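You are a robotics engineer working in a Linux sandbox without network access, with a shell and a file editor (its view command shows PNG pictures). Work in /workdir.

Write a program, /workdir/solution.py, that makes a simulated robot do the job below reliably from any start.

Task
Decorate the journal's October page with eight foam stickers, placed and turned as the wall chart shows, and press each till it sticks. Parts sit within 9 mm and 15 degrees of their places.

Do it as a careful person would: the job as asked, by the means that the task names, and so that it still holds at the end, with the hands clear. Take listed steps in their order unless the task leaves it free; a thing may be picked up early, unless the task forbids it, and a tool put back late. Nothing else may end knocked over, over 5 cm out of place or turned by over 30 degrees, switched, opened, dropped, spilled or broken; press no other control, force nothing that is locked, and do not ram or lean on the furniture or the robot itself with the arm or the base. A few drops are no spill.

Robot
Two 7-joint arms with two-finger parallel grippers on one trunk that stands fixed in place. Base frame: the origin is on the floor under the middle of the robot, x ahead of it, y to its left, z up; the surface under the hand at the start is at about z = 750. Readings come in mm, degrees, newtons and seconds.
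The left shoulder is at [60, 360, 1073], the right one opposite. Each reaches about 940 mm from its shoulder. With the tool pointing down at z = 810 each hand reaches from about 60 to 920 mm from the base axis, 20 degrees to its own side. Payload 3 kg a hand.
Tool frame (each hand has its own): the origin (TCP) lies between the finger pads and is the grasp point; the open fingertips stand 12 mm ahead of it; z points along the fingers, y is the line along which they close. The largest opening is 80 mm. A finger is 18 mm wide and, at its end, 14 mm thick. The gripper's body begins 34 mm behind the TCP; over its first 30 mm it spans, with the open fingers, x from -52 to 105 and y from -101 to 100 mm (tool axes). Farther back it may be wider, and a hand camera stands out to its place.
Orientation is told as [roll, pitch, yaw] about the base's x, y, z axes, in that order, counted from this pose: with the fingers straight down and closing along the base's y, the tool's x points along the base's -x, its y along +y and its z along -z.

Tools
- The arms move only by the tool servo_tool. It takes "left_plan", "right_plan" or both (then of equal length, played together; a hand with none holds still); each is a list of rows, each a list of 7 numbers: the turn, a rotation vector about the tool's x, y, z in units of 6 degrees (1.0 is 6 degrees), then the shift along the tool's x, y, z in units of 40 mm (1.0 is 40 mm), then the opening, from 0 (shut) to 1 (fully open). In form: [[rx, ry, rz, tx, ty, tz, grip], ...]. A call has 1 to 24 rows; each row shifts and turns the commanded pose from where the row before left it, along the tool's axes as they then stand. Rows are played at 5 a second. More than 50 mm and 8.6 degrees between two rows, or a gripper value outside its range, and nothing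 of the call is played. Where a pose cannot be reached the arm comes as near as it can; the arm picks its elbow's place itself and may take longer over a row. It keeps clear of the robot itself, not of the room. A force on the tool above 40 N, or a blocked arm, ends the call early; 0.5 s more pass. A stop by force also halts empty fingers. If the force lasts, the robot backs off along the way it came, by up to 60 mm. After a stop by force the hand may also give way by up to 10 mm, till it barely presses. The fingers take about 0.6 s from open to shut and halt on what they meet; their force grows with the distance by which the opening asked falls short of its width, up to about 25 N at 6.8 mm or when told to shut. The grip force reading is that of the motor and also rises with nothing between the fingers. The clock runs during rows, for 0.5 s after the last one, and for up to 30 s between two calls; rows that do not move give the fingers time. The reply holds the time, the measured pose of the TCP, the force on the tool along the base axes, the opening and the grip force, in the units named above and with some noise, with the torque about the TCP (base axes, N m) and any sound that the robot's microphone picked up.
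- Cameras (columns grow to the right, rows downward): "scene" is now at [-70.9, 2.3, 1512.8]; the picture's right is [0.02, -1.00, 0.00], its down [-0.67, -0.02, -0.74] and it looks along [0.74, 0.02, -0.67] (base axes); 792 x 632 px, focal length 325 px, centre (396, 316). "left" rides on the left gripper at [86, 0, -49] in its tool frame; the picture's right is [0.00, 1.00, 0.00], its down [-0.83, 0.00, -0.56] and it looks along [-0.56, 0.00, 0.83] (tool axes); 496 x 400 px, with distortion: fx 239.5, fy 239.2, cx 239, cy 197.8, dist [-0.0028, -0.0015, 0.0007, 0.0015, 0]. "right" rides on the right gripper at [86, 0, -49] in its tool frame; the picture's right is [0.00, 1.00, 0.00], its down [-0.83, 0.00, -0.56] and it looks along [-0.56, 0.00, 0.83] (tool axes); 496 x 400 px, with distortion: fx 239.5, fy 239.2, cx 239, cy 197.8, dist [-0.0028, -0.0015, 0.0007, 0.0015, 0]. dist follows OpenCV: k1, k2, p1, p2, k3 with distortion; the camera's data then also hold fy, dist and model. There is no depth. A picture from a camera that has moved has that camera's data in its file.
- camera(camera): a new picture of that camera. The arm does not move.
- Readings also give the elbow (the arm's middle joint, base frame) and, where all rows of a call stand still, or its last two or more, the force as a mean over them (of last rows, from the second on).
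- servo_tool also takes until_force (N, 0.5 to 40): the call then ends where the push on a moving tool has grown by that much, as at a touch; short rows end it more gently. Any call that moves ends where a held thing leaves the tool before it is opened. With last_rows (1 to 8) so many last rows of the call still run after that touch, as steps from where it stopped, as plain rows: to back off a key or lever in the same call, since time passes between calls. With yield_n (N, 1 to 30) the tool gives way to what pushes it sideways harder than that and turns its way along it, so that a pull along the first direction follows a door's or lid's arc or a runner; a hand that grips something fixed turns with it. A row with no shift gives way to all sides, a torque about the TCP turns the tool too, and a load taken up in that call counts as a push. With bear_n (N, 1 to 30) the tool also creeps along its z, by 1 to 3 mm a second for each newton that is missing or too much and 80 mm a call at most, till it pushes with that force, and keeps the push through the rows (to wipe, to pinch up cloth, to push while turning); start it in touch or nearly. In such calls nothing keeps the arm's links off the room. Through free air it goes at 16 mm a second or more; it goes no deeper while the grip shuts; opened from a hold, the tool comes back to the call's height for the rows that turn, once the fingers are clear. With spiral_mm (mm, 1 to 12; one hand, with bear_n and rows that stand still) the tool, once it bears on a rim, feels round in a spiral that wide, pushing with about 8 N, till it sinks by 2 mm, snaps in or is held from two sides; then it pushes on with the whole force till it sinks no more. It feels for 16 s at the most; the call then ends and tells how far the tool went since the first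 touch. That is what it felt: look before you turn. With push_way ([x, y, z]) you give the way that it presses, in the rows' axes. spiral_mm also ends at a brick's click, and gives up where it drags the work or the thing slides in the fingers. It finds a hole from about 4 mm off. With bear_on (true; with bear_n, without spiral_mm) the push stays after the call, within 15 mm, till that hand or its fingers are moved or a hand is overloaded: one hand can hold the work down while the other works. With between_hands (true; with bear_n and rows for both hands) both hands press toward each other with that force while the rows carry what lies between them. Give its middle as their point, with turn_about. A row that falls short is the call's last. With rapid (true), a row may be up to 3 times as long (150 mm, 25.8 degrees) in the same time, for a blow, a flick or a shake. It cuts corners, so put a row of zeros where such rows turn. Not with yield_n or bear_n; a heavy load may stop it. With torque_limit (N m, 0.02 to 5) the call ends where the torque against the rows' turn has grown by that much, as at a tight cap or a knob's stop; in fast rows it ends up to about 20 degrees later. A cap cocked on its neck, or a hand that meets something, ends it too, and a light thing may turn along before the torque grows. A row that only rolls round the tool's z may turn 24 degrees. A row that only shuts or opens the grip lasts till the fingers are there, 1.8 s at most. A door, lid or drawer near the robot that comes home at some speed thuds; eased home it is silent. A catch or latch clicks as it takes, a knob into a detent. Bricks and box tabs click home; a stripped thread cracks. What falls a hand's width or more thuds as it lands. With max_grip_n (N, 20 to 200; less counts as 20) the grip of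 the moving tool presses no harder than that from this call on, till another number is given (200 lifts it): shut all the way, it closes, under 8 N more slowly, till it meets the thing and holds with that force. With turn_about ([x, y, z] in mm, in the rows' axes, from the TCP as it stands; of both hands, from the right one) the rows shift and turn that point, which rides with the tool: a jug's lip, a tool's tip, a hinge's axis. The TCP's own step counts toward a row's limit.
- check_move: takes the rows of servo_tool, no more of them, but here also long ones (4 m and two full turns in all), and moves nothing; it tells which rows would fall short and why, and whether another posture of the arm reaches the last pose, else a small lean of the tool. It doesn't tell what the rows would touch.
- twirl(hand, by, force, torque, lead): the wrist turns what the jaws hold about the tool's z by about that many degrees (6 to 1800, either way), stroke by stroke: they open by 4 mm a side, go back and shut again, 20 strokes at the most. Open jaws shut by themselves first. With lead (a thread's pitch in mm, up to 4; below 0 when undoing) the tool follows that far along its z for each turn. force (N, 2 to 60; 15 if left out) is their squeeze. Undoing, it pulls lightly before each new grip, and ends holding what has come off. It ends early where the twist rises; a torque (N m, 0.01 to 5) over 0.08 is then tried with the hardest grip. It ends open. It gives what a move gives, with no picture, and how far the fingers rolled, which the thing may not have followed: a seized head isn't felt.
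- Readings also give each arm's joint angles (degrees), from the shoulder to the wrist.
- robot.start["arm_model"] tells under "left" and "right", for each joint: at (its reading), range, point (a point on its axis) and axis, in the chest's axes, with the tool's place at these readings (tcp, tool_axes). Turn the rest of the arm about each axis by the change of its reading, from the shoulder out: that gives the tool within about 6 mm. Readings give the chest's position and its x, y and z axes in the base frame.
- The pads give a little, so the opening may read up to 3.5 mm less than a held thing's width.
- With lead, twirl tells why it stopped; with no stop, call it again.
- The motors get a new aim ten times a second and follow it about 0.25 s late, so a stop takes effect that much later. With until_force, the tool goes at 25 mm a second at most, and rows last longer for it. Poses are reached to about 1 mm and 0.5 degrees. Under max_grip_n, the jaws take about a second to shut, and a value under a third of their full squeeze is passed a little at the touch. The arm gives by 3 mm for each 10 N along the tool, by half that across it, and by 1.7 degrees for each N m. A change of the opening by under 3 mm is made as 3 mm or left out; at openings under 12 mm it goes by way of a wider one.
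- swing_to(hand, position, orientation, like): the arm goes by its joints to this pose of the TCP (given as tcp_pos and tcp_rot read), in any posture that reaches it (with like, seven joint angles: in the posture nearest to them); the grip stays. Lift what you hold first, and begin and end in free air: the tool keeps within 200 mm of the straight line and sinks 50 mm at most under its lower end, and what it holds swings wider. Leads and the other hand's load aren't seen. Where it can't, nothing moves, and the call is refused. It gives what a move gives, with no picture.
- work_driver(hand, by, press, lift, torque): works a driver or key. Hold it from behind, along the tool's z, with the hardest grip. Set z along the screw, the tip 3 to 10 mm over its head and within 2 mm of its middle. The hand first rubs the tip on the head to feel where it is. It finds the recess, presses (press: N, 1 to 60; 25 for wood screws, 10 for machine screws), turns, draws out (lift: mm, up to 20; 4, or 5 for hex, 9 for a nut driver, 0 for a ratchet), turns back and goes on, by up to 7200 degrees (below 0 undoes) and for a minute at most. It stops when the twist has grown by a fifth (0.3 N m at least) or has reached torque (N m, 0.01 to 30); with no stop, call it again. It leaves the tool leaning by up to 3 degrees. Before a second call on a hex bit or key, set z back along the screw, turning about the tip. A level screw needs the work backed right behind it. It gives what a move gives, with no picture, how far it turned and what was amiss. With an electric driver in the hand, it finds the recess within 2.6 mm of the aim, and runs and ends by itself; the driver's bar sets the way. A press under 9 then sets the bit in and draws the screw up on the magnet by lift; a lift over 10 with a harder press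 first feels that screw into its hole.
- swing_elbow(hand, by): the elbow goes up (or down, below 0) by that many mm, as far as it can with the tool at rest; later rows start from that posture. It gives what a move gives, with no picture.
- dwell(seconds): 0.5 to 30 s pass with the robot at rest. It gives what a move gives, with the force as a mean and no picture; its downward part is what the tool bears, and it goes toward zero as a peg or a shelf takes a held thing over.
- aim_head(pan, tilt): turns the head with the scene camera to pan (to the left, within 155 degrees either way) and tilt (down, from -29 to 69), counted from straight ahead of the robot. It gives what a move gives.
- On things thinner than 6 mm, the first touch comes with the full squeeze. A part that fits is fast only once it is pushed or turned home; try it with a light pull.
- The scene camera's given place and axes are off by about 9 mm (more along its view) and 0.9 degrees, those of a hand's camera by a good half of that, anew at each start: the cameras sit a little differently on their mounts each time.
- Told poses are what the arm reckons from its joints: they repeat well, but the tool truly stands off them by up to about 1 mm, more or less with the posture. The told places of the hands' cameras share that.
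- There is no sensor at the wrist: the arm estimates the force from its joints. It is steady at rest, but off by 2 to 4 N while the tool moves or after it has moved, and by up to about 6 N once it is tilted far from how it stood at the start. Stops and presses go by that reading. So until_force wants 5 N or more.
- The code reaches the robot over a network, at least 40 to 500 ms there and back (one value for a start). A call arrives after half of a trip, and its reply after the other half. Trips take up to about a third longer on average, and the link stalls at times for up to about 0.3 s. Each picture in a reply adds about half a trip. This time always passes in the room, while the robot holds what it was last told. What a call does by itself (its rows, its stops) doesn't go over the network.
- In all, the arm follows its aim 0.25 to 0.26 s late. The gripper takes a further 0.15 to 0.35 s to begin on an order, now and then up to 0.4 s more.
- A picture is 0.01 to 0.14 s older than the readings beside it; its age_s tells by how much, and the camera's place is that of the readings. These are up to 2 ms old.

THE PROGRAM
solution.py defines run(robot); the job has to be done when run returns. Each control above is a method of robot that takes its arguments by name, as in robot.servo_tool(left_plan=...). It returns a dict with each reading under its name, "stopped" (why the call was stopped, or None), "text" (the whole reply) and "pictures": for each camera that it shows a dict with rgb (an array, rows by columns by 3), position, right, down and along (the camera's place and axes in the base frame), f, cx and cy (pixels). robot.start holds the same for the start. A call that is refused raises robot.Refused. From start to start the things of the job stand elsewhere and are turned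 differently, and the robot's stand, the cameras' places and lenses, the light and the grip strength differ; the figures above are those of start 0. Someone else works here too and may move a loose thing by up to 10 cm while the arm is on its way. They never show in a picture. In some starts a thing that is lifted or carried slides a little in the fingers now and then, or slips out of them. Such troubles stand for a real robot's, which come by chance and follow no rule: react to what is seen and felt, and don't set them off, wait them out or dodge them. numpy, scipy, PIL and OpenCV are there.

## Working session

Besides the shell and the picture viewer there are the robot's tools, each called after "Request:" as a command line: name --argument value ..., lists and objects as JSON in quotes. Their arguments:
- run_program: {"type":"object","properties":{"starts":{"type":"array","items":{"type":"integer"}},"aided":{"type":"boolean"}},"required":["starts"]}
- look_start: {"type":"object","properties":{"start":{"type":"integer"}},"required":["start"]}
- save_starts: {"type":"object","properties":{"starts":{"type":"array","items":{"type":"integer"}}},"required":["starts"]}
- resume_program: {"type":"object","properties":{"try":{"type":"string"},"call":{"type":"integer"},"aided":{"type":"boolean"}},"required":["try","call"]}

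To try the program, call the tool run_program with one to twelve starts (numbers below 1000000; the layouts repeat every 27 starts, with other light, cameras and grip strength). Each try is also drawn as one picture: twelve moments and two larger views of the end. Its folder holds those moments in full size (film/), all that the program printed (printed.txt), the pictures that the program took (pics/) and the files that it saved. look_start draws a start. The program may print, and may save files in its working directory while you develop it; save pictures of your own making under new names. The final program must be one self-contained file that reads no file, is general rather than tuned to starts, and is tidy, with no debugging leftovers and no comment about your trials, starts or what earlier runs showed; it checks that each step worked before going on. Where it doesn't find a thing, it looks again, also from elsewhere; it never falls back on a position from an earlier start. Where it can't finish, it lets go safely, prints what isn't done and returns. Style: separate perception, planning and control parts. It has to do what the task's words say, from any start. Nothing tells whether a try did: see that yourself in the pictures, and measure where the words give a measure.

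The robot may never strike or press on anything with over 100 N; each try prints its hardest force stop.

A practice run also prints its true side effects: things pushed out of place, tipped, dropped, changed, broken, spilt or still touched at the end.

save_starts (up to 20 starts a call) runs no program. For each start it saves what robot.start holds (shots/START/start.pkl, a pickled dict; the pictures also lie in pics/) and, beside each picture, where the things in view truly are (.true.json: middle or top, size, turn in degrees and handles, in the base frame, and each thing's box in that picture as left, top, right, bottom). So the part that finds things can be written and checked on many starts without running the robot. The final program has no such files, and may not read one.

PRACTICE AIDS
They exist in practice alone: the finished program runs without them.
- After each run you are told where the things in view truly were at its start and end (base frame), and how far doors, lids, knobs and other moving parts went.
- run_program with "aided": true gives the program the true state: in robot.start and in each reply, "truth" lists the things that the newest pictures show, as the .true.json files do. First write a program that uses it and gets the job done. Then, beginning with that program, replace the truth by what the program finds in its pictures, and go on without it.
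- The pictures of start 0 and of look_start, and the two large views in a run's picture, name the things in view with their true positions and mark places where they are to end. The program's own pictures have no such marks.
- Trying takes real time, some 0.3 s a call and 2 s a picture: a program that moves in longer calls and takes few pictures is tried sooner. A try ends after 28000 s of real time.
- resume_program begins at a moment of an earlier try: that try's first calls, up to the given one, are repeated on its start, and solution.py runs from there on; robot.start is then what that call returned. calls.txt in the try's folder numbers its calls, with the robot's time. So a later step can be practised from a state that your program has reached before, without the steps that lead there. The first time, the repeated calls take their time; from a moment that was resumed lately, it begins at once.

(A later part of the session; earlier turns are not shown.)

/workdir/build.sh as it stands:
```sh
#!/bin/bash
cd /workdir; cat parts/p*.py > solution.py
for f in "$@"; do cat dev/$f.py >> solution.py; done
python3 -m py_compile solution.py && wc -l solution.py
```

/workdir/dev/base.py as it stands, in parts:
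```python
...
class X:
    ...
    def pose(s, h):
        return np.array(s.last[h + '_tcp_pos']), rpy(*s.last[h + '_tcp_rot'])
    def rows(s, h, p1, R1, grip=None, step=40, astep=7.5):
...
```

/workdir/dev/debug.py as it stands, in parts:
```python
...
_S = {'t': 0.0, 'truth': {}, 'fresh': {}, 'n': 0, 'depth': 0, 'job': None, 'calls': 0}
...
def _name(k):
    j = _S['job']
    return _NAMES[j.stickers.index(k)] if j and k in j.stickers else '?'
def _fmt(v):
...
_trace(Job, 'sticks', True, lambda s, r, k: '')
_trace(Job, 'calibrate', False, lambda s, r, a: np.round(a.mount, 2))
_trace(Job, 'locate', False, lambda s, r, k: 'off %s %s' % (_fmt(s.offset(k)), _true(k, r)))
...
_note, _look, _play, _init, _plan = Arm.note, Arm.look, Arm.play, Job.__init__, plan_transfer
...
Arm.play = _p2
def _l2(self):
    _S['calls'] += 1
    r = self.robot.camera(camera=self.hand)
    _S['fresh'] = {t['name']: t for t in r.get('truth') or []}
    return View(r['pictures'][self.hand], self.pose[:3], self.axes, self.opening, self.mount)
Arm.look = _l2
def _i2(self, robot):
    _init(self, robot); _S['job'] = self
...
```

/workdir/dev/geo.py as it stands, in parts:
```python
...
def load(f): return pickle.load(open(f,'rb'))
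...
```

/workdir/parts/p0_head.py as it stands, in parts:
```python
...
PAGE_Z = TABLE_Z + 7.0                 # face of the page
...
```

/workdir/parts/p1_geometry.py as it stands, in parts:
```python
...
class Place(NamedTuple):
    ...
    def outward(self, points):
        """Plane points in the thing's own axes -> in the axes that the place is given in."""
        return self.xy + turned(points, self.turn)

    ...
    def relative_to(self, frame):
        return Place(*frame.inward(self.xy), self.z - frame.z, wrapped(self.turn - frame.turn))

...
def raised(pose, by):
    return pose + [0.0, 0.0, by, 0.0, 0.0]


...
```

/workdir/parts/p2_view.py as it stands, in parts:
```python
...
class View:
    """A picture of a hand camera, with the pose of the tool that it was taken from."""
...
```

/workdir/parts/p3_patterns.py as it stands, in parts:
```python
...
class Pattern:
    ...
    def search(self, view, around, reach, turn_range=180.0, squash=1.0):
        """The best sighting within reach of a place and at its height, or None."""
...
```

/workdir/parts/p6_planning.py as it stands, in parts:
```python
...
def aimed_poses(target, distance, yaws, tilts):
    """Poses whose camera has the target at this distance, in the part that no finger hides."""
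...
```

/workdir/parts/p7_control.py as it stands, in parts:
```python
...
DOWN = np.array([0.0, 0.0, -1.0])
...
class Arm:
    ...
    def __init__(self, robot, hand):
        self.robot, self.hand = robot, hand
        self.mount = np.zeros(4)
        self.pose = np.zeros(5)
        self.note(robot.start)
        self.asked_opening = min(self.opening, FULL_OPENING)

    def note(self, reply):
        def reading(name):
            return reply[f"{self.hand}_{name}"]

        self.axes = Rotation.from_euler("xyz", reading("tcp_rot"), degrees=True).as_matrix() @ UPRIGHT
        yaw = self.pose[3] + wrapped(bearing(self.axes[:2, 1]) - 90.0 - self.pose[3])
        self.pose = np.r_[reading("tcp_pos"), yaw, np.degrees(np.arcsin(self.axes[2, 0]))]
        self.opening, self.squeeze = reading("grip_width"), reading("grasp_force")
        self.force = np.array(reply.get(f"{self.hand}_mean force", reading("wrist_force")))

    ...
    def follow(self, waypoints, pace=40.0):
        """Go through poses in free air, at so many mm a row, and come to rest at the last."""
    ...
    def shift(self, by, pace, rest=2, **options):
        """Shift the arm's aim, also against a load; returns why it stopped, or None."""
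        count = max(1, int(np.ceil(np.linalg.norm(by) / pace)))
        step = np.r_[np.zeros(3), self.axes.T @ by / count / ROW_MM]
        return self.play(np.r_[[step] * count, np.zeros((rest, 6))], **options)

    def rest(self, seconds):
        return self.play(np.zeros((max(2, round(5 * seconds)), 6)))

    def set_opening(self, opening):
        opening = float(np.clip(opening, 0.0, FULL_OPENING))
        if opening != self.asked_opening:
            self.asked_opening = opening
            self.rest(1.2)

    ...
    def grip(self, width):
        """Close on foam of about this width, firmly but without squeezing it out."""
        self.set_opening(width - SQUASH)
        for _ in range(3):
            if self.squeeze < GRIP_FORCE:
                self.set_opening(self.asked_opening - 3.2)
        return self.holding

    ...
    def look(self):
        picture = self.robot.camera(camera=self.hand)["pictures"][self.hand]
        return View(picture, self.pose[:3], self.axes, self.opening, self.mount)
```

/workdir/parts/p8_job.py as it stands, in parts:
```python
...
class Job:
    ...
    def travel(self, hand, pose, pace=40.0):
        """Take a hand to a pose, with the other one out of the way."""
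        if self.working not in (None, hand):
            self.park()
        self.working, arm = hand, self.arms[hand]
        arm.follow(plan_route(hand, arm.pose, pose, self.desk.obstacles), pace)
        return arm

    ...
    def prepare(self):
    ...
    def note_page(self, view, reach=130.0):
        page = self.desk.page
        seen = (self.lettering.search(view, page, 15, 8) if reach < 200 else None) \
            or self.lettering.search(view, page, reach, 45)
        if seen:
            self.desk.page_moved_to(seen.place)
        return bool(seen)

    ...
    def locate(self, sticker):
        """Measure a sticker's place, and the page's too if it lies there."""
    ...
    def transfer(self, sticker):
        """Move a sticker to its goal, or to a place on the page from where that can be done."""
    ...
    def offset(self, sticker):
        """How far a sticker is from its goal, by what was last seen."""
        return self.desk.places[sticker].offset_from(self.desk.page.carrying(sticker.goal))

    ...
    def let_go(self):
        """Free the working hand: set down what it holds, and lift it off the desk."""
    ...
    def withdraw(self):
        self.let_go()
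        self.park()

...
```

```bash
cd /workdir && cat dev/e10.py; ls runs; ls runs/015_start0 | head -30; head -50 runs/015_start0/calls.txt; cat runs/015_start0/press.txt | head -120
```

```text
def run(robot):
    job = Job(robot); job.prepare(); desk = job.desk
    seed = int(abs(robot.start['left_tcp_pos'][0] * 10 + robot.start['right_tcp_pos'][1] * 130))
    out = open('press.txt', 'w')
    def say(*a): print(*a, file=out, flush=True)
    for n, j in enumerate([1, 5, 6, 4]):
        k = job.stickers[j]; mode = ['shut', 'one', 'gap'][(n + seed) % 3]
        try:
            for _ in range(4):
                job.locate(k)
                if job.offset(k)[0] < 5: break
                try: job.transfer(k)
                except Failure: job.let_go()
            else: continue
            arm = job.arms['left']; arm.set_opening(80)
            watch = aimed_poses(np.r_[(desk.page.xy + desk.places[k].xy) / 2, PAGE_Z], 190.0, [-90.0], [0.0])[0]
            def measure():
                job.travel('left', watch); v = arm.look(); job.note_page(v)
                s = k.pattern.search(v, desk.places[k], 14, 30); desk.places[k] = s.place
                return desk.page, s.place.relative_to(desk.page)
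            say('=====', _name(k), mode, 'off', _fmt(job.offset(k)))
            p0, r0 = measure(); sign = 1; stuck = 0
            for force in (8, 12, 16, 20, 24):
                if stuck and force < 24: continue
                pl = desk.places[k]; opening = {'shut': 0.0, 'one': 50.0, 'gap': 8.0}[mode]
                xy = pl.xy + (np.array([opening / 2 + 7, 0]) * (-1 if pl.x > desk.page.x else 1) if mode == 'one' else 0)
                top = np.r_[xy, pl.z + 12, -90, 0]
                job.travel('left', raised(top, 15)); arm.set_opening(opening)
                arm.feel_down(top, 6.0); z = arm.pose[2]
                arm.shift(-DOWN * 1.5, 1.5); f0 = arm.force.copy(); trace = []; depth = 0; stop = None
                for _ in range(5):
                    missing = force - (arm.force[2] - f0[2])
                    if missing < 1.0 or stop: break
                    depth += missing / 2.4; stop = arm.shift(DOWN * missing / 2.4, 1.5, rest=2); trace.append('%.1f' % (arm.force[2] - f0[2]))
                for _ in range(2):
                    if not stop: stop = arm.rest(1.0); trace.append('|%.1f' % (arm.force[2] - f0[2]))
                fl, pz = arm.force - f0, arm.pose.copy()
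                arm.shift(-DOWN * ((0 if stop else depth) + 6), 3.0)
                span = np.ptp(pl.outward(k.outline)[:, 0]); mid = pl.outward(k.outline)[:, 0].min() + span / 2
                arm.set_opening(span + 9); p1, r1 = measure(); pl = desk.places[k]; mid = pl.outward(k.outline)[:, 0].min() + span / 2
                at = np.r_[mid, pl.y, z - 2.6, -90, 0]
                job.travel('left', raised(at, 12)); arm.follow([at], 4.0); fn = arm.force.copy()
                s2 = arm.shift(np.array([sign * 9.0, 0, 0]), 1.5); fn2 = arm.force.copy(); arm.shift(np.array([-sign * 4.0, 0, 0]), 4, rest=0)
                p2, r2 = measure()
                ok = np.linalg.norm(r2.xy - r1.xy) < 1.0 and np.linalg.norm(p2.xy - p1.xy) > 1.5
                say('F', force, ' '.join(trace), 'STOP' if stop else '', 'z %.1f %.1f' % (z, pz[2]), 'dxy', pz[:2] - xy, 'f', fl, '| press: page', p1.xy - p0.xy, 'rel', r1.xy - r0.xy, '| nudge', sign, 'f', fn, fn2 - fn, 'page', p2.xy - p1.xy, '%.1f' % (p2.turn - p1.turn), 'rel', r2.xy - r1.xy, 'STUCK' if ok else '')
                stuck = stuck or ok; sign = -sign; p0, r0 = p2, r2
        except Exception as e:
            say('FAIL', traceback.format_exc()[-300:]); job.let_go()
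    job.withdraw()
003_start3
004_start0
005_start0
006_start0
007_start0
008_start0
009_start0
010_start0
010_start10
010_start14
010_start19
010_start2
010_start21
010_start24
010_start28
010_start3
010_start6
010_start8
010_start9
011_start0
011_start19
011_start2
011_start21
011_start3
012_start0
013_start5
014_start44
014_start5
015_start0
015_start44
015_start5
calls.txt
film
film.png
log.txt
pics
press.txt
printed.txt
solution.py
1 3.0 s servo_tool
2 5.9 s servo_tool
3 9.3 s servo_tool
4 9.4 s camera
5 10.6 s servo_tool
6 10.7 s camera
7 12.1 s servo_tool
8 12.1 s camera
9 13.9 s servo_tool
10 14.0 s camera
11 17.1 s servo_tool
12 17.2 s camera
13 18.6 s servo_tool
14 18.6 s camera
15 20.0 s servo_tool
16 20.1 s camera
17 21.5 s servo_tool
18 21.6 s camera
19 22.9 s servo_tool
20 23.1 s camera
21 29.3 s servo_tool
22 30.5 s servo_tool
23 34.0 s servo_tool
24 34.0 s camera
25 37.1 s servo_tool
26 37.1 s camera
27 38.5 s servo_tool
28 38.5 s camera
29 39.9 s servo_tool
30 40.0 s camera
31 41.4 s servo_tool
32 41.5 s camera
33 42.8 s servo_tool
34 42.9 s camera
35 49.6 s servo_tool
36 50.7 s servo_tool
37 63.4 s servo_tool
38 64.5 s servo_tool
39 64.6 s camera
40 69.2 s servo_tool
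41 74.7 s servo_tool
42 76.8 s servo_tool
43 76.9 s camera
44 78.2 s servo_tool
45 79.3 s servo_tool
46 81.7 s servo_tool
47 83.0 s servo_tool
48 85.2 s servo_tool
49 86.8 s servo_tool
50 92.1 s servo_tool
===== donut one off [3.18 0.69]
F 8 4.6 7.0 6.9 9.3 |9.2 |9.2  z 772.5 772.4 dxy [0.7 0.1] f [-4.1  1.6  9.2] | press: page [ 0.4 -0.2] rel [-0.  0.] | nudge 1 f [-0.2  1.3 -0.7] [-0.6  0.5 -0. ] page [ 2.9 -0.5] 0.6 rel [ 0.1 -0.1] STUCK
F 24 16.8 18.0 20.2 24.6 |24.2 |25.0  z 772.6 770.1 dxy [3.  0.1] f [-3.8  5.5 25. ] | press: page [ 0.7 -0. ] rel [ 0.3 -1.2] | nudge -1 f [ 0.8  2.2 -0.7] [-1.1 -1.2 -0. ] page [-0.3 -0.2] 0.0 rel [-3.7 -0.1] 
===== cupcake gap off [1.28 0.49]
F 8 6.0 8.9 |8.9 |8.9  z 772.8 772.6 dxy [-0.8 -0.9] f [-1.6  1.8  8.9] | press: page [-0.  -0.4] rel [-0.2  0.2] | nudge 1 f [-1.6  1.6 -1.2] [ 0.5 -1.1 -0.9] page [1.6 0.3] -0.1 rel [1.7 0. ] 
F 12 8.7 14.1 |14.1 |14.1  z 772.6 772.6 dxy [0.5 0.4] f [-2.5  1.7 14.1] | press: page [ 0.3 -0.2] rel [0.1 0.1] | nudge -1 f [ 0.4  0.2 -1.4] [0.4 0.7 0.2] page [-0.4 -0.1] -0.1 rel [-2.8 -0.4] 
F 16 13.6 16.4 |16.3 |16.3  z 772.6 772.7 dxy [ 0.7 -0.5] f [-3.6  2.6 16.3] | press: page [0.  0.3] rel [0.  0.2] | nudge 1 f [ 0.8  0.9 -0.6] [-1.8 -0.4 -0.7] page [ 0.4 -0.2] 0.1 rel [3.  0.2] 
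F 20 15.7 18.5 21.1 |21.1 |21.1  z 772.8 771.3 dxy [ 0.7 -0.2] f [-3.3  3.1 21.1] | press: page [ 0.  -0.3] rel [ 0.  -0.1] | nudge -1 f [-0.   0.4 -1. ] [-0.1 -0.3 -1.9] page [-0.   0.4] -0.1 rel [-3.6 -0.4] 
F 24 19.1 STOP z 772.7 772.5 dxy [1.4 0. ] f [-3.8  3.9 19.1] | press: page [ 0.  -0.4] rel [ 0.3 -0. ] | nudge 1 f [-0.9  0.5 -0.5] [ 0.2  0.6 -0.2] page [-0.2  0.5] -0.0 rel [2.8 0. ] 
===== cheesecake shut off [2.36 0.08]
F 8 5.8 8.5 |8.4 |8.4  z 772.8 772.8 dxy [-0.   0.4] f [-2.4  1.1  8.4] | press: page [ 0.4 -0. ] rel [-0.1 -0.1] | nudge 1 f [ 0.5  2.3 -0.9] [-1.6 -0.9 -0.8] page [2.9 0.7] 0.5 rel [0.1 0.1] STUCK
F 24 17.9 1.8 STOP z 772.7 772.5 dxy [ 1.1 -0.4] f [3.1 0.6 1.8] | press: page [4.4 0.2] rel [ 0.2 -0.6] | nudge -1 f [-0.   2.4 -0.1] [-0.1  1.4 -0.6] page [-0.7 -0.1] -0.1 rel [-2.2  0.1] 
FAIL = seen.place if seen else self.hunt(sticker)
                                                   ~~~~~~~~~^^^^^^^^^
  File "solution.py", line 1609, in outer
    r = inner(self, *a, **k)
  File "solution.py", line 1346, in hunt
    raise Failure("it wasn't found")
<run_path>.Failure: it wasn't found
```

```bash
cd /workdir && cat dev/lib.py dev/presslog.py; ls dev view | head -150
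```

```text
import glob, pickle, sys
exec(''.join(open(f).read() for f in sorted(glob.glob('/workdir/parts/p*.py'))))
STARTS=(0,2,3,6,8,9,10,14,19,21,24,28)
NAMES=['ice cream','donut','ice lolly','macaron','strawberry','cupcake','cheesecake','chocolate cake']
def oldview(f,hand,mount=np.zeros(4)):
    p=pickle.load(open(f,'rb')); L=p['last']
    R=Rotation.from_euler('xyz',L[hand+'_tcp_rot'],degrees=True).as_matrix()@np.diag([-1.,1,-1])
    v=View(p,L[hand+'_grip_width'],mount); v.truth={t['name']:t for t in p['truth'] or []}
    return v
def chart_of(s):
    for t in (s,s+4,0):
        if t not in STARTS: continue
        v=oldview(f'/workdir/runs/010_start{t}/chartC.pkl','left'); c=find_chart_frame(v)
        if c is not None: return v,c,read_chart(v,c)
np.set_printoptions(linewidth=200,suppress=True,precision=2)
def newview(f,mount=np.zeros(4)):
    p,tcp,axes,op,truth,pose=pickle.load(open(f,'rb'))
    v=View(p,op,mount); v.truth={t['name']:t for t in truth or []}; v.pose=pose; return v
import json
def picview(f,opening=80.,mount=np.zeros(4)):
    p=json.load(open(f[:-4]+'.json')); p['rgb']=cv2.imread(f)[...,::-1]
    C=np.array([p['right'],p['down'],p['along']]); s,c=np.sin(np.radians(34.2)),np.cos(np.radians(34.2))
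    axes=C.T@np.array([[0,1,0],[-c,0,-s],[-s,0,c]])
    v=View(p,opening,mount)
    v.pose=np.r_[v.tcp,bearing(axes[:2,1])-90,np.degrees(np.arcsin(axes[2,0]))]; return v
def run_chart(d):
    """mounts and chart of a run folder"""
    M={}; chart=None
    for h in HANDS:
        for f in [f for f in sorted(glob.glob(f'{d}/pics/*_{h}.png')) if '/000_' not in f][:8]:
            v=picview(f)
            if v.pose[4]>-40: break
            if h not in M:
                m=measure_mount(v)
                if m is not None: M[h]=m
            if h=='left' and v.tcp[0]>800 and chart is None:
                c=find_chart_frame(v); chart=read_chart(v,c) if c is not None else None
        M.setdefault(h,np.zeros(4))
    return M,chart
import sys,re
for f in sys.argv[1:]:
    L=open(f).read().split('\n'); print('==',f)
    name=None; page=None; inst=False
    for l in L:
        m=re.search(r'note_page View -> True (\w+) \((\S+) (\S+) \S+ (\S+)\)',l)
        if m: page=(float(m[2]),float(m[3]),float(m[4]))
        m=re.search(r'locate (.*) -> \((\S+) (\S+) \S+ (\S+)\) off (\[.*?\]) (?:TRUE \((\S+) (\S+))?',l)
        if m:
            loc='rel(%.1f %.1f) off%s true(%s %s)'%(float(m[2])-page[0],float(m[3])-page[1],m[5],m[6],m[7])
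            if inst: print('        ',loc,'page',page)
        m=re.search(r' press (\D+) (\S+) (\S+)$',l)
        if m: name=m[1]; stop=False
        if 'passed its limit' in l: stop=True
        m=re.search(r'press_down (\S+) (\S+) -> (\S+) (\w+) pose \[(.*?)\]',l)
        if m: print(name,m[1],m[2],'STOP' if stop else 'kept '+m[3],m[4][0],'tilt',m[5].split()[-1],loc)
        if re.search(r' sticks [a-z]',l): inst=True
        m=re.search(r'sticks -> (\w+)',l)
        if m: inst=False; print('      =>',m[1])
dev:
base.py
crop.py
debug.py
e1.py
e10.py
e2.py
e3.py
e4.py
e5.py
e6.py
e7.py
e8.py
e9.py
errlog.py
geo.py
lib.py
mont.py
presslog.py
t_cal.py
t_cal2.py
t_cal3.py
t_cal4.py
t_cal5.py
t_cal6.py
t_cal7.py
t_chart.py
t_chart0.py
t_desk.py
t_lolly.py
t_match.py
t_match2.py
t_out.py
t_pads.py
t_plan.py
t_stereo.py

view:
a.png
b.png
c.png
cal.pkl
cal4.pkl
chart0.npy
chart10.npy
chart19.npy
chart2.npy
chart21.npy
chart24.npy
chart28.npy
chart3.npy
chart6.npy
chart8.npy
chart9.npy
m.png
p3_old.py
pads.png
plan_a.txt
plan_b.txt
pts0.npy
pts19.npy
pts2.npy
pts21.npy
pts3.npy
s0.png
scenes0.png
scenes1.png
scenes2.png
```

```bash
cd /workdir && cat runs/015_start5/press.txt | cut -c1-260; cat runs/015_start44/press.txt | cut -c1-260; ls runs/015_start0/pics | head; cat runs/015_start0/pics/00*_left.json | head -40
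```

```text
===== donut gap off [3.58 2.52]
F 8 4.2 6.3 8.5 |8.4 |8.3  z 773.2 773.1 dxy [0.9 0. ] f [-2.8  0.5  8.3] | press: page [ 0.5 -0.3] rel [0. 0.] | nudge 1 f [-0.  -0.2 -0.1] [-0.5  0.9 -0.4] page [ 4.9 -0.5] 0.8 rel [0. 0.] STUCK
F 24 14.6 22.4 24.0 |24.0 |24.0  z 773.1 773.1 dxy [ 2.2 -0.6] f [-3.1  0.7 24. ] | press: page [ 0.  -0.2] rel [ 0.8 -0.6] | nudge -1 f [-0.1  0.2 -0.5] [ 1.  -1.1  0.1] page [-2.4  0.6] -0.5 rel [ 0.1 -0. ] STUCK
===== cupcake shut off [1.32 1.86]
F 8 4.8 7.5 |7.5 |7.5  z 773.1 773.0 dxy [ 0.1 -0.1] f [-2.7  2.4  7.5] | press: page [0.3 0.2] rel [ 0.1 -0.2] | nudge 1 f [-0.8  0.4 -0.8] [-0.5 -0.6  0.2] page [ 2.8 -0.5] 0.2 rel [0.9 0.5] STUCK
F 24 19.8 STOP z 773.3 773.1 dxy [ 0.7 -0.3] f [-1.7  4.  19.8] | press: page [0.1 0.3] rel [ 0.1 -0.1] | nudge -1 f [0.2 0.4 0. ] [ 0.1 -0.5 -0.3] page [-0.9 -0.3] -0.1 rel [-3.2 -0.4] 
===== cheesecake one off [2.02 1.25]
F 8 4.7 7.4 |7.4 |7.4  z 772.9 772.8 dxy [ 0.3 -0.3] f [-1.7  1.6  7.4] | press: page [-0.1 -0.1] rel [-0. -0.] | nudge 1 f [-0.1 -0.5  0.2] [-0.4 -0.2  0.6] page [4.2 0.4] 0.6 rel [0.  0.1] STUCK
F 24 19.5 22.2 21.4 STOP z 773.3 772.3 dxy [ 1.6 -0. ] f [-3.4  3.9 21.4] | press: page [-0.2 -0.1] rel [ 0.2 -0.2] | nudge -1 f [-0.7 -0.6  0.2] [2.2 0.6 0.2] page [-3.7 -0.6] -0.7 rel [-0.1  0. ] STUCK
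===== strawberry gap off [1.12 0.82]
F 8 7.5 |7.4 |7.4  z 773.0 773.1 dxy [0.3 0.3] f [-2.3  3.9  7.4] | press: page [-0.1 -0.1] rel [0.  0.1] | nudge 1 f [-2.5 -0.6 12.6] [-1.   0.7 -9.6] page [ 1.9 -0.6] 0.0 rel [ 0.  -0.1] STUCK
F 24 17.2 24.3 |24.7 |24.7  z 773.3 771.6 dxy [ 1.  -0.7] f [-3.   4.9 24.7] | press: page [ 0.3 -0.1] rel [ 0.5 -0.4] | nudge -1 f [ 0.1 -1.4 -0.5] [-0.3  2.  -0. ] page [-0.3 -0.1] 0.0 rel [-4.2  0.3] 
===== donut gap off [1.00 1.37]
F 8 4.3 6.5 8.6 |8.5 |8.5  z 773.2 773.0 dxy [ 0.3 -0.1] f [-2.   1.7  8.5] | press: page [ 0.3 -0. ] rel [ 0.  -0.1] | nudge 1 f [-1.7 -1.6  1.3] [-0.3 -1.   0.4] page [ 0.3 -0.3] -0.0 rel [ 2.6 -0.1] 
F 12 6.0 12.4 |12.2 |12.2  z 773.2 773.0 dxy [ 0.  -0.3] f [-4.7  3.2 12.2] | press: page [ 0.1 -0.1] rel [ 0.1 -0.1] | nudge -1 f [-0.6 -0.5  2.6] [ 0.8 -0.1 -0.7] page [-5.2  1.1] -0.9 rel [-0. -0.] STUCK
F 24 13.5 21.8 23.9 |23.9 |23.7  z 773.3 771.8 dxy [ 1.7 -0.6] f [-7.   2.9 23.7] | press: page [ 0.6 -0.3] rel [ 0.9 -0.5] | nudge 1 f [-0.1 -0.3  0.5] [-1.4  0.3 -0.6] page [ 0.4 -0.2] 0.1 rel [ 2.3 -0.3] 
===== cupcake shut off [2.43 0.47]
F 8 5.2 7.9 |7.8 |7.8  z 773.1 773.0 dxy [ 0.  -0.8] f [-0.6  1.9  7.8] | press: page [-0.1 -0.2] rel [ 0.1 -0.2] | nudge 1 f [0.1 0.6 1.3] [-1.4 -0.  -1.4] page [0.6 0.2] 0.0 rel [1.9 0.2] 
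F 12 8.3 13.7 |13.6 |13.6  z 773.3 772.9 dxy [ 0.4 -0.3] f [-3.8  3.  13.6] | press: page [ 0.3 -0.1] rel [-0.  -0.1] | nudge -1 f [0.8 0.8 0.8] [-0.3 -0.8 -0. ] page [-0.3 -0. ] 0.0 rel [-4.  -0.4] 
FAIL                                ~~~~~~~^^
  File "solution.py", line 1677, in measure
    s = k.pattern.search(v, desk.places[k], 14, 30); desk.places[k] = s.place
                                                                      ^^^^^^^
AttributeError: 'NoneType' object has no attribute 'place'

===== cheesecake one off [1.23 2.34]
F 8 5.1 7.8 |7.7 |7.7  z 773.1 772.9 dxy [ 0.4 -0.2] f [-1.4  1.5  7.7] | press: page [ 0.1 -0.1] rel [0. 0.] | nudge 1 f [-0.6  0.2  0.1] [-0.4 -1.6 -1. ] page [2.  0.2] 0.3 rel [ 1.8 -0.1] 
F 12 7.5 12.9 |12.8 |12.8  z 773.1 772.8 dxy [-0.1 -0. ] f [-2.2  3.9 12.8] | press: page [-0.3  0.2] rel [-0. -0.] | nudge -1 f [ 0.3 -0.6  0. ] [ 1.7  1.4 -1.4] page [-5.5 -1.4] -1.0 rel [-0.  -0.1] STUCK
F 24 19.2 24.4 |24.4 |24.4  z 773.4 772.5 dxy [ 0.8 -0.2] f [-1.6  3.4 24.4] | press: page [-0.2  0.3] rel [ 0.1 -0. ] | nudge 1 f [-1.3  1.7  0.3] [ 0.2 -2.   0.7] page [ 0.9 -0.3] 0.1 rel [ 2.1 -0.2] 
FAIL = seen.place if seen else self.hunt(sticker)
                                                   ~~~~~~~~~^^^^^^^^^
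  File "solution.py", line 1609, in outer
    r = inner(self, *a, **k)
  File "solution.py", line 1346, in hunt
    raise Failure("it wasn't found")
<run_path>.Failure: it wasn't found

000_left.json
000_left.png
000_right.json
000_right.png
000_scene.json
000_scene.png
005_left.json
005_left.png
007_left.json
007_left.png
{"position": [448.6, 200.7, 1131.1], "right": [0.0014, 1.0, -0.0], "down": [0.8279, -0.0012, 0.5608], "along": [0.5608, -0.0008, -0.8279], "f": 239.5, "cx": 239.0, "cy": 197.8, "fy": 239.2, "dist": [-0.0028, -0.0015, 0.0007, 0.0015, 0], "model": "radial", "age_s": 0.123}{"position": [592.2, 250.6, 1057.1], "right": [-0.006, 1.0, 0.0028], "down": [-0.0034, -0.0029, 1.0], "along": [1.0, 0.006, 0.0034], "f": 239.5, "cx": 239.0, "cy": 197.8, "fy": 239.2, "dist": [-0.0028, -0.0015, 0.0007, 0.0015, 0], "model": "radial", "age_s": 0.128}{"position": [591.3, 251.5, 1057.1], "right": [0.0029, 1.0, 0.0028], "down": [-0.0035, -0.0027, 1.0], "along": [1.0, -0.0029, 0.0035], "f": 239.5, "cx": 239.0, "cy": 197.8, "fy": 239.2, "dist": [-0.0028, -0.0015, 0.0007, 0.0015, 0], "model": "radial", "age_s": 0.112}
```

```bash
cd /workdir && cp parts/p3_patterns.py view/p3_rim.py && cp view/p3_old.py parts/p3_patterns.py && python3 - <<'E'
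import re
p='parts/p7_control.py'; s=open(p).read()
s=s.replace("""        self.mount = np.zeros(4)
        self.pose = np.zeros(5)
""","""        self.mount = np.zeros(4)
        self.bias = np.zeros(3)     # of the TCP's reading, against the told place of the camera
        self.pose = np.zeros(5)
""")
s=s.replace("""np.r_[reading("tcp_pos"), yaw,""","""np.r_[reading("tcp_pos") - self.bias, yaw,""")
s=s.replace("""        picture = self.robot.camera(camera=self.hand)["pictures"][self.hand]
        return View(picture, self.pose[:3], self.axes, self.opening, self.mount)
""","""        reply = self.robot.camera(camera=self.hand)
        self.note(reply)
        view = View(reply["pictures"][self.hand], self.opening, self.mount)
        self.bias += self.pose[:3] - view.tcp
        self.pose[:3] = view.tcp
        return view
""")
open(p,'w').write(s)
p='dev/debug.py'; s=open(p).read()
a=s.index('def _l2(self):'); b=s.index('Arm.look = _l2')
s=s[:a]+'''def _l2(self):
    _S['calls'] += 1
    _S['truth'] = {}
    v = _look(self)
    _S['fresh'] = dict(_S['truth'])
    return v
'''+s[b:]
s=s.replace("lambda s, r, a: np.round(a.mount, 2))","lambda s, r, a: '%s bias %s' % (np.round(a.mount, 2), a.bias))")
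open(p,'w').write(s)
E
grep -n "tcp_pos\|wrist_force" -r dev/e9.py dev/e8.py dev/base.py | head; python3 - <<'E'
import pickle
d=pickle.load(open('/workdir/shots/0/start.pkl','rb')) if __import__('os').path.exists('/workdir/shots/0/start.pkl') else None
print(d.keys() if d else None)
E
cat runs/015_start0/printed.txt | head; cat shots/0/pics/*left.true.json 2>/dev/null | head -c 1500
```

```text
dev/e9.py:4:    seed = int(abs(robot.start['left_tcp_pos'][0] * 10 + robot.start['right_tcp_pos'][1] * 130))
dev/base.py:18:        return np.array(s.last[h + '_tcp_pos']), rpy(*s.last[h + '_tcp_rot'])
dev/base.py:47:        print(h[0], np.round(a[0], 1) if not isinstance(a[0], str) else a[0], '->', L['t'], L[h + '_tcp_pos'], 'F', L.get(h + '_mean force', L[h + '_wrist_force']), 'w', L[h + '_grip_width'], L[h + '_grasp_force'], (L['stopped'] or '')[:70], extra or '')
dict_keys(['stopped', 'text', 't', 'left_tcp_pos', 'left_tcp_rot', 'left_wrist_force', 'left_torque', 'left_grip_width', 'left_grasp_force', 'left_joint angles', 'left_elbow', 'right_tcp_pos', 'right_tcp_rot', 'right_wrist_force', 'right_torque', 'right_grip_width', 'right_grasp_force', 'right_joint angles', 'right_elbow', 'chest position', 'chest axes', 'head pan, tilt', 'pictures', 'arm_model'])
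{"time_s": 0.0, "things": [{"name": "foam ice cream sticker", "centre": [848.0, -97.0, 780.0], "size": [43.0, 47.0, 4.0], "yaw": -99.0, "tilt": 0, "foot_top_z": [778.0, 782.0], "box": [92, 250, 114, 267]}, {"name": "foam donut sticker", "centre": [730.0, -22.0, 780.0], "size": [32.0, 31.0, 4.0], "yaw": -99.0, "tilt": 0, "foot_top_z": [778.0, 782.0], "box": [111, 209, 130, 223]}, {"name": "foam ice lolly sticker", "centre": [789.0, -31.0, 780.0], "size": [30.0, 33.0, 4.0], "yaw": -99.0, "tilt": 0, "foot_top_z": [778.0, 782.0], "box": [116, 232, 132, 245]}, {"name": "foam macaron sticker", "centre": [856.0, -41.0, 780.0], "size": [24.0, 43.0, 4.0], "yaw": -99.0, "tilt": 0, "foot_top_z": [778.0, 782.0], "box": [122, 254, 135, 269]}, {"name": "foam cupcake sticker", "centre": [713.0, -133.0, 780.0], "size": [26.0, 30.0, 4.0], "yaw": -99.0, "tilt": 0, "foot_top_z": [778.0, 782.0], "box": [51, 202, 68, 217]}, {"name": "foam cheesecake sticker", "centre": [781.0, -86.0, 780.0], "size": [28.0, 28.0, 4.0], "yaw": -99.0, "tilt": 0, "foot_top_z": [778.0, 782.0], "box": [89, 230, 104, 241]}, {"name": "foam chocolate cake sticker", "centre": [772.0, -142.0, 780.0], "size": [31.0, 24.0, 4.0], "yaw": -99.0, "tilt": 0, "foot_top_z": [778.0, 782.0], "box": [58, 228, 76, 238]}, {"name": "foam strawberry sticker", "centre": [721.0, -78.0, 780.0], "size": [24.0, 30.0, 4.0], "yaw": -99.0, "tilt": 0, "foot_top_z": [778.0, 782.0], "box": [82, 205, 97, 220]}, {"name": "thermal printer design dial", 
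```

```bash
cd /workdir && cat > dev/e11.py <<'E'

def run(robot):
    job = Job(robot); job.prepare(); desk = job.desk
    seed = int(abs(robot.start['left_tcp_pos'][0] * 10 + robot.start['right_tcp_pos'][1] * 130))
    out = open('press.txt', 'w')
    def say(*a): print(*a, file=out, flush=True)
    for n, j in enumerate([1, 5, 6]):
        k = job.stickers[j]
        try:
            for _ in range(4):
                job.locate(k)
                if job.offset(k)[0] < 5: break
                try: job.transfer(k)
                except Failure: job.let_go()
            else: continue
            arm = job.arms['left']; arm.set_opening(80)
            watch = aimed_poses(np.r_[(desk.page.xy + desk.places[k].xy) / 2, PAGE_Z], 190.0, [-90.0], [0.0])[0]
            span = np.ptp(desk.places[k].outward(k.outline)[:, 0])
            state = {}
            def measure():
                job.travel('left', watch); v = arm.look(); job.note_page(v)
                s = k.pattern.search(v, desk.places[k], 20, 40); desk.places[k] = s.place
                p, r = desk.page, s.place.relative_to(desk.page)
                text = ''
                if state:
                    p0, r0 = state['last']
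                    carried = p.outward(r0.xy) - p0.outward(r0.xy)
                    text = 'page@ %s %.1f rel %s %.1f' % (carried, p.turn - p0.turn, r.xy - r0.xy, r.turn - r0.turn)
                state['last'] = p, r
                return text
            def mid():
                pl = desk.places[k]; return np.array([pl.outward(k.outline)[:, 0].min() + span / 2, pl.y])
            def nudge(sign, height=2.0):
                arm.set_opening(span + 9)
                at = np.r_[mid(), 757.2 + 12 + height, -90, 0]
                job.travel('left', raised(at, 12)); arm.follow([at], 4.0); f0 = arm.force.copy(); z0 = arm.pose[2]
                stop = arm.shift(np.array([sign * 8.0, 0, 0]), 0.7); f1 = arm.force.copy(); z1 = arm.pose[2]
                arm.shift(np.array([-sign * 3.0, 0, 0]), 3, rest=0); arm.shift(-DOWN * 10, 5, rest=0)
                say('   nudge %+d z %.1f %.1f df' % (sign, z0, z1), f1 - f0, stop or '', measure())
            def press(force, seconds):
                pl = desk.places[k]; top = np.r_[pl.xy, pl.z + 12, -90, 0]
                job.travel('left', raised(top, 15)); arm.set_opening(0.0)
                arm.follow([raised(top, 2.0)], 4.0); f0 = arm.force.copy(); trace = []; depth = 2.0; stop = arm.shift(DOWN * 2.0, 1.0)
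                for _ in range(7):
                    missing = force - (arm.force[2] - f0[2])
                    if missing < 1.0 or stop: break
                    depth += missing / 3.0; stop = arm.shift(DOWN * missing / 3.0, 0.7, rest=2); trace.append('%.1f' % (arm.force[2] - f0[2]))
                if not stop: stop = arm.rest(seconds); trace.append('|%.1f' % (arm.force[2] - f0[2]))
                z = arm.pose[2]; text = getattr(arm, 'text', '')
                arm.shift(-DOWN * ((0 if stop else depth) + 3), 1.0); arm.shift(-DOWN * 10, 5, rest=0)
                arm.set_opening(span + 9)
                say('PRESS', force, ' '.join(trace), 'STOP' if stop else '', 'z %.1f depth %.1f' % (z, depth), measure())
            def lift():
                arm.set_opening(span + 9)
                at = np.r_[mid(), 757.2 + 12 + 0.7, -90, 0]
                job.travel('left', raised(at, 12)); arm.follow([at], 4.0)
                held = arm.grip(span); f0 = arm.force.copy(); rows = ['held %s open %.1f sq %.1f' % (held, arm.opening, arm.squeeze)]
                for _ in range(4):
                    stop = arm.shift(-DOWN * 2.0, 0.7, rest=3); arm.look()
                    t = {n_[5:9]: (t_['centre'][2], t_['tilt']) for n_, t_ in _S['fresh'].items() if n_.startswith('foam') and t_['centre'][1] > 120}
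                    rows.append('z%.1f fz%.1f sq%.1f %s %s' % (arm.pose[2], arm.force[2] - f0[2], arm.squeeze, t, (stop or '')[:30]))
                arm.shift(DOWN * (arm.pose[2] - at[2]), 1.0); arm.set_opening(span + 5); arm.shift(-DOWN * 12, 4, rest=0)
                say('LIFT', '\n      '.join(rows), '\n      ', measure())
            arm.set_opening(span + 9); measure()
            say('=====', _name(k), 'off', _fmt(job.offset(k)), 'rel', _fmt(state['last'][1]))
            s = 1 if (seed + n) % 2 else -1
            nudge(s); nudge(-s)
            for force in ((6, 9, 14), (14,), (14, 14))[(n + seed // 2) % 3]:
                press(force, 2.0); nudge(s); nudge(-s)
            lift(); nudge(s); nudge(-s)
        except Exception as e:
            say('FAIL', traceback.format_exc()[-300:]); job.let_go()
    job.withdraw()
E
./build.sh debug e11
```

```text
1744 solution.py
```

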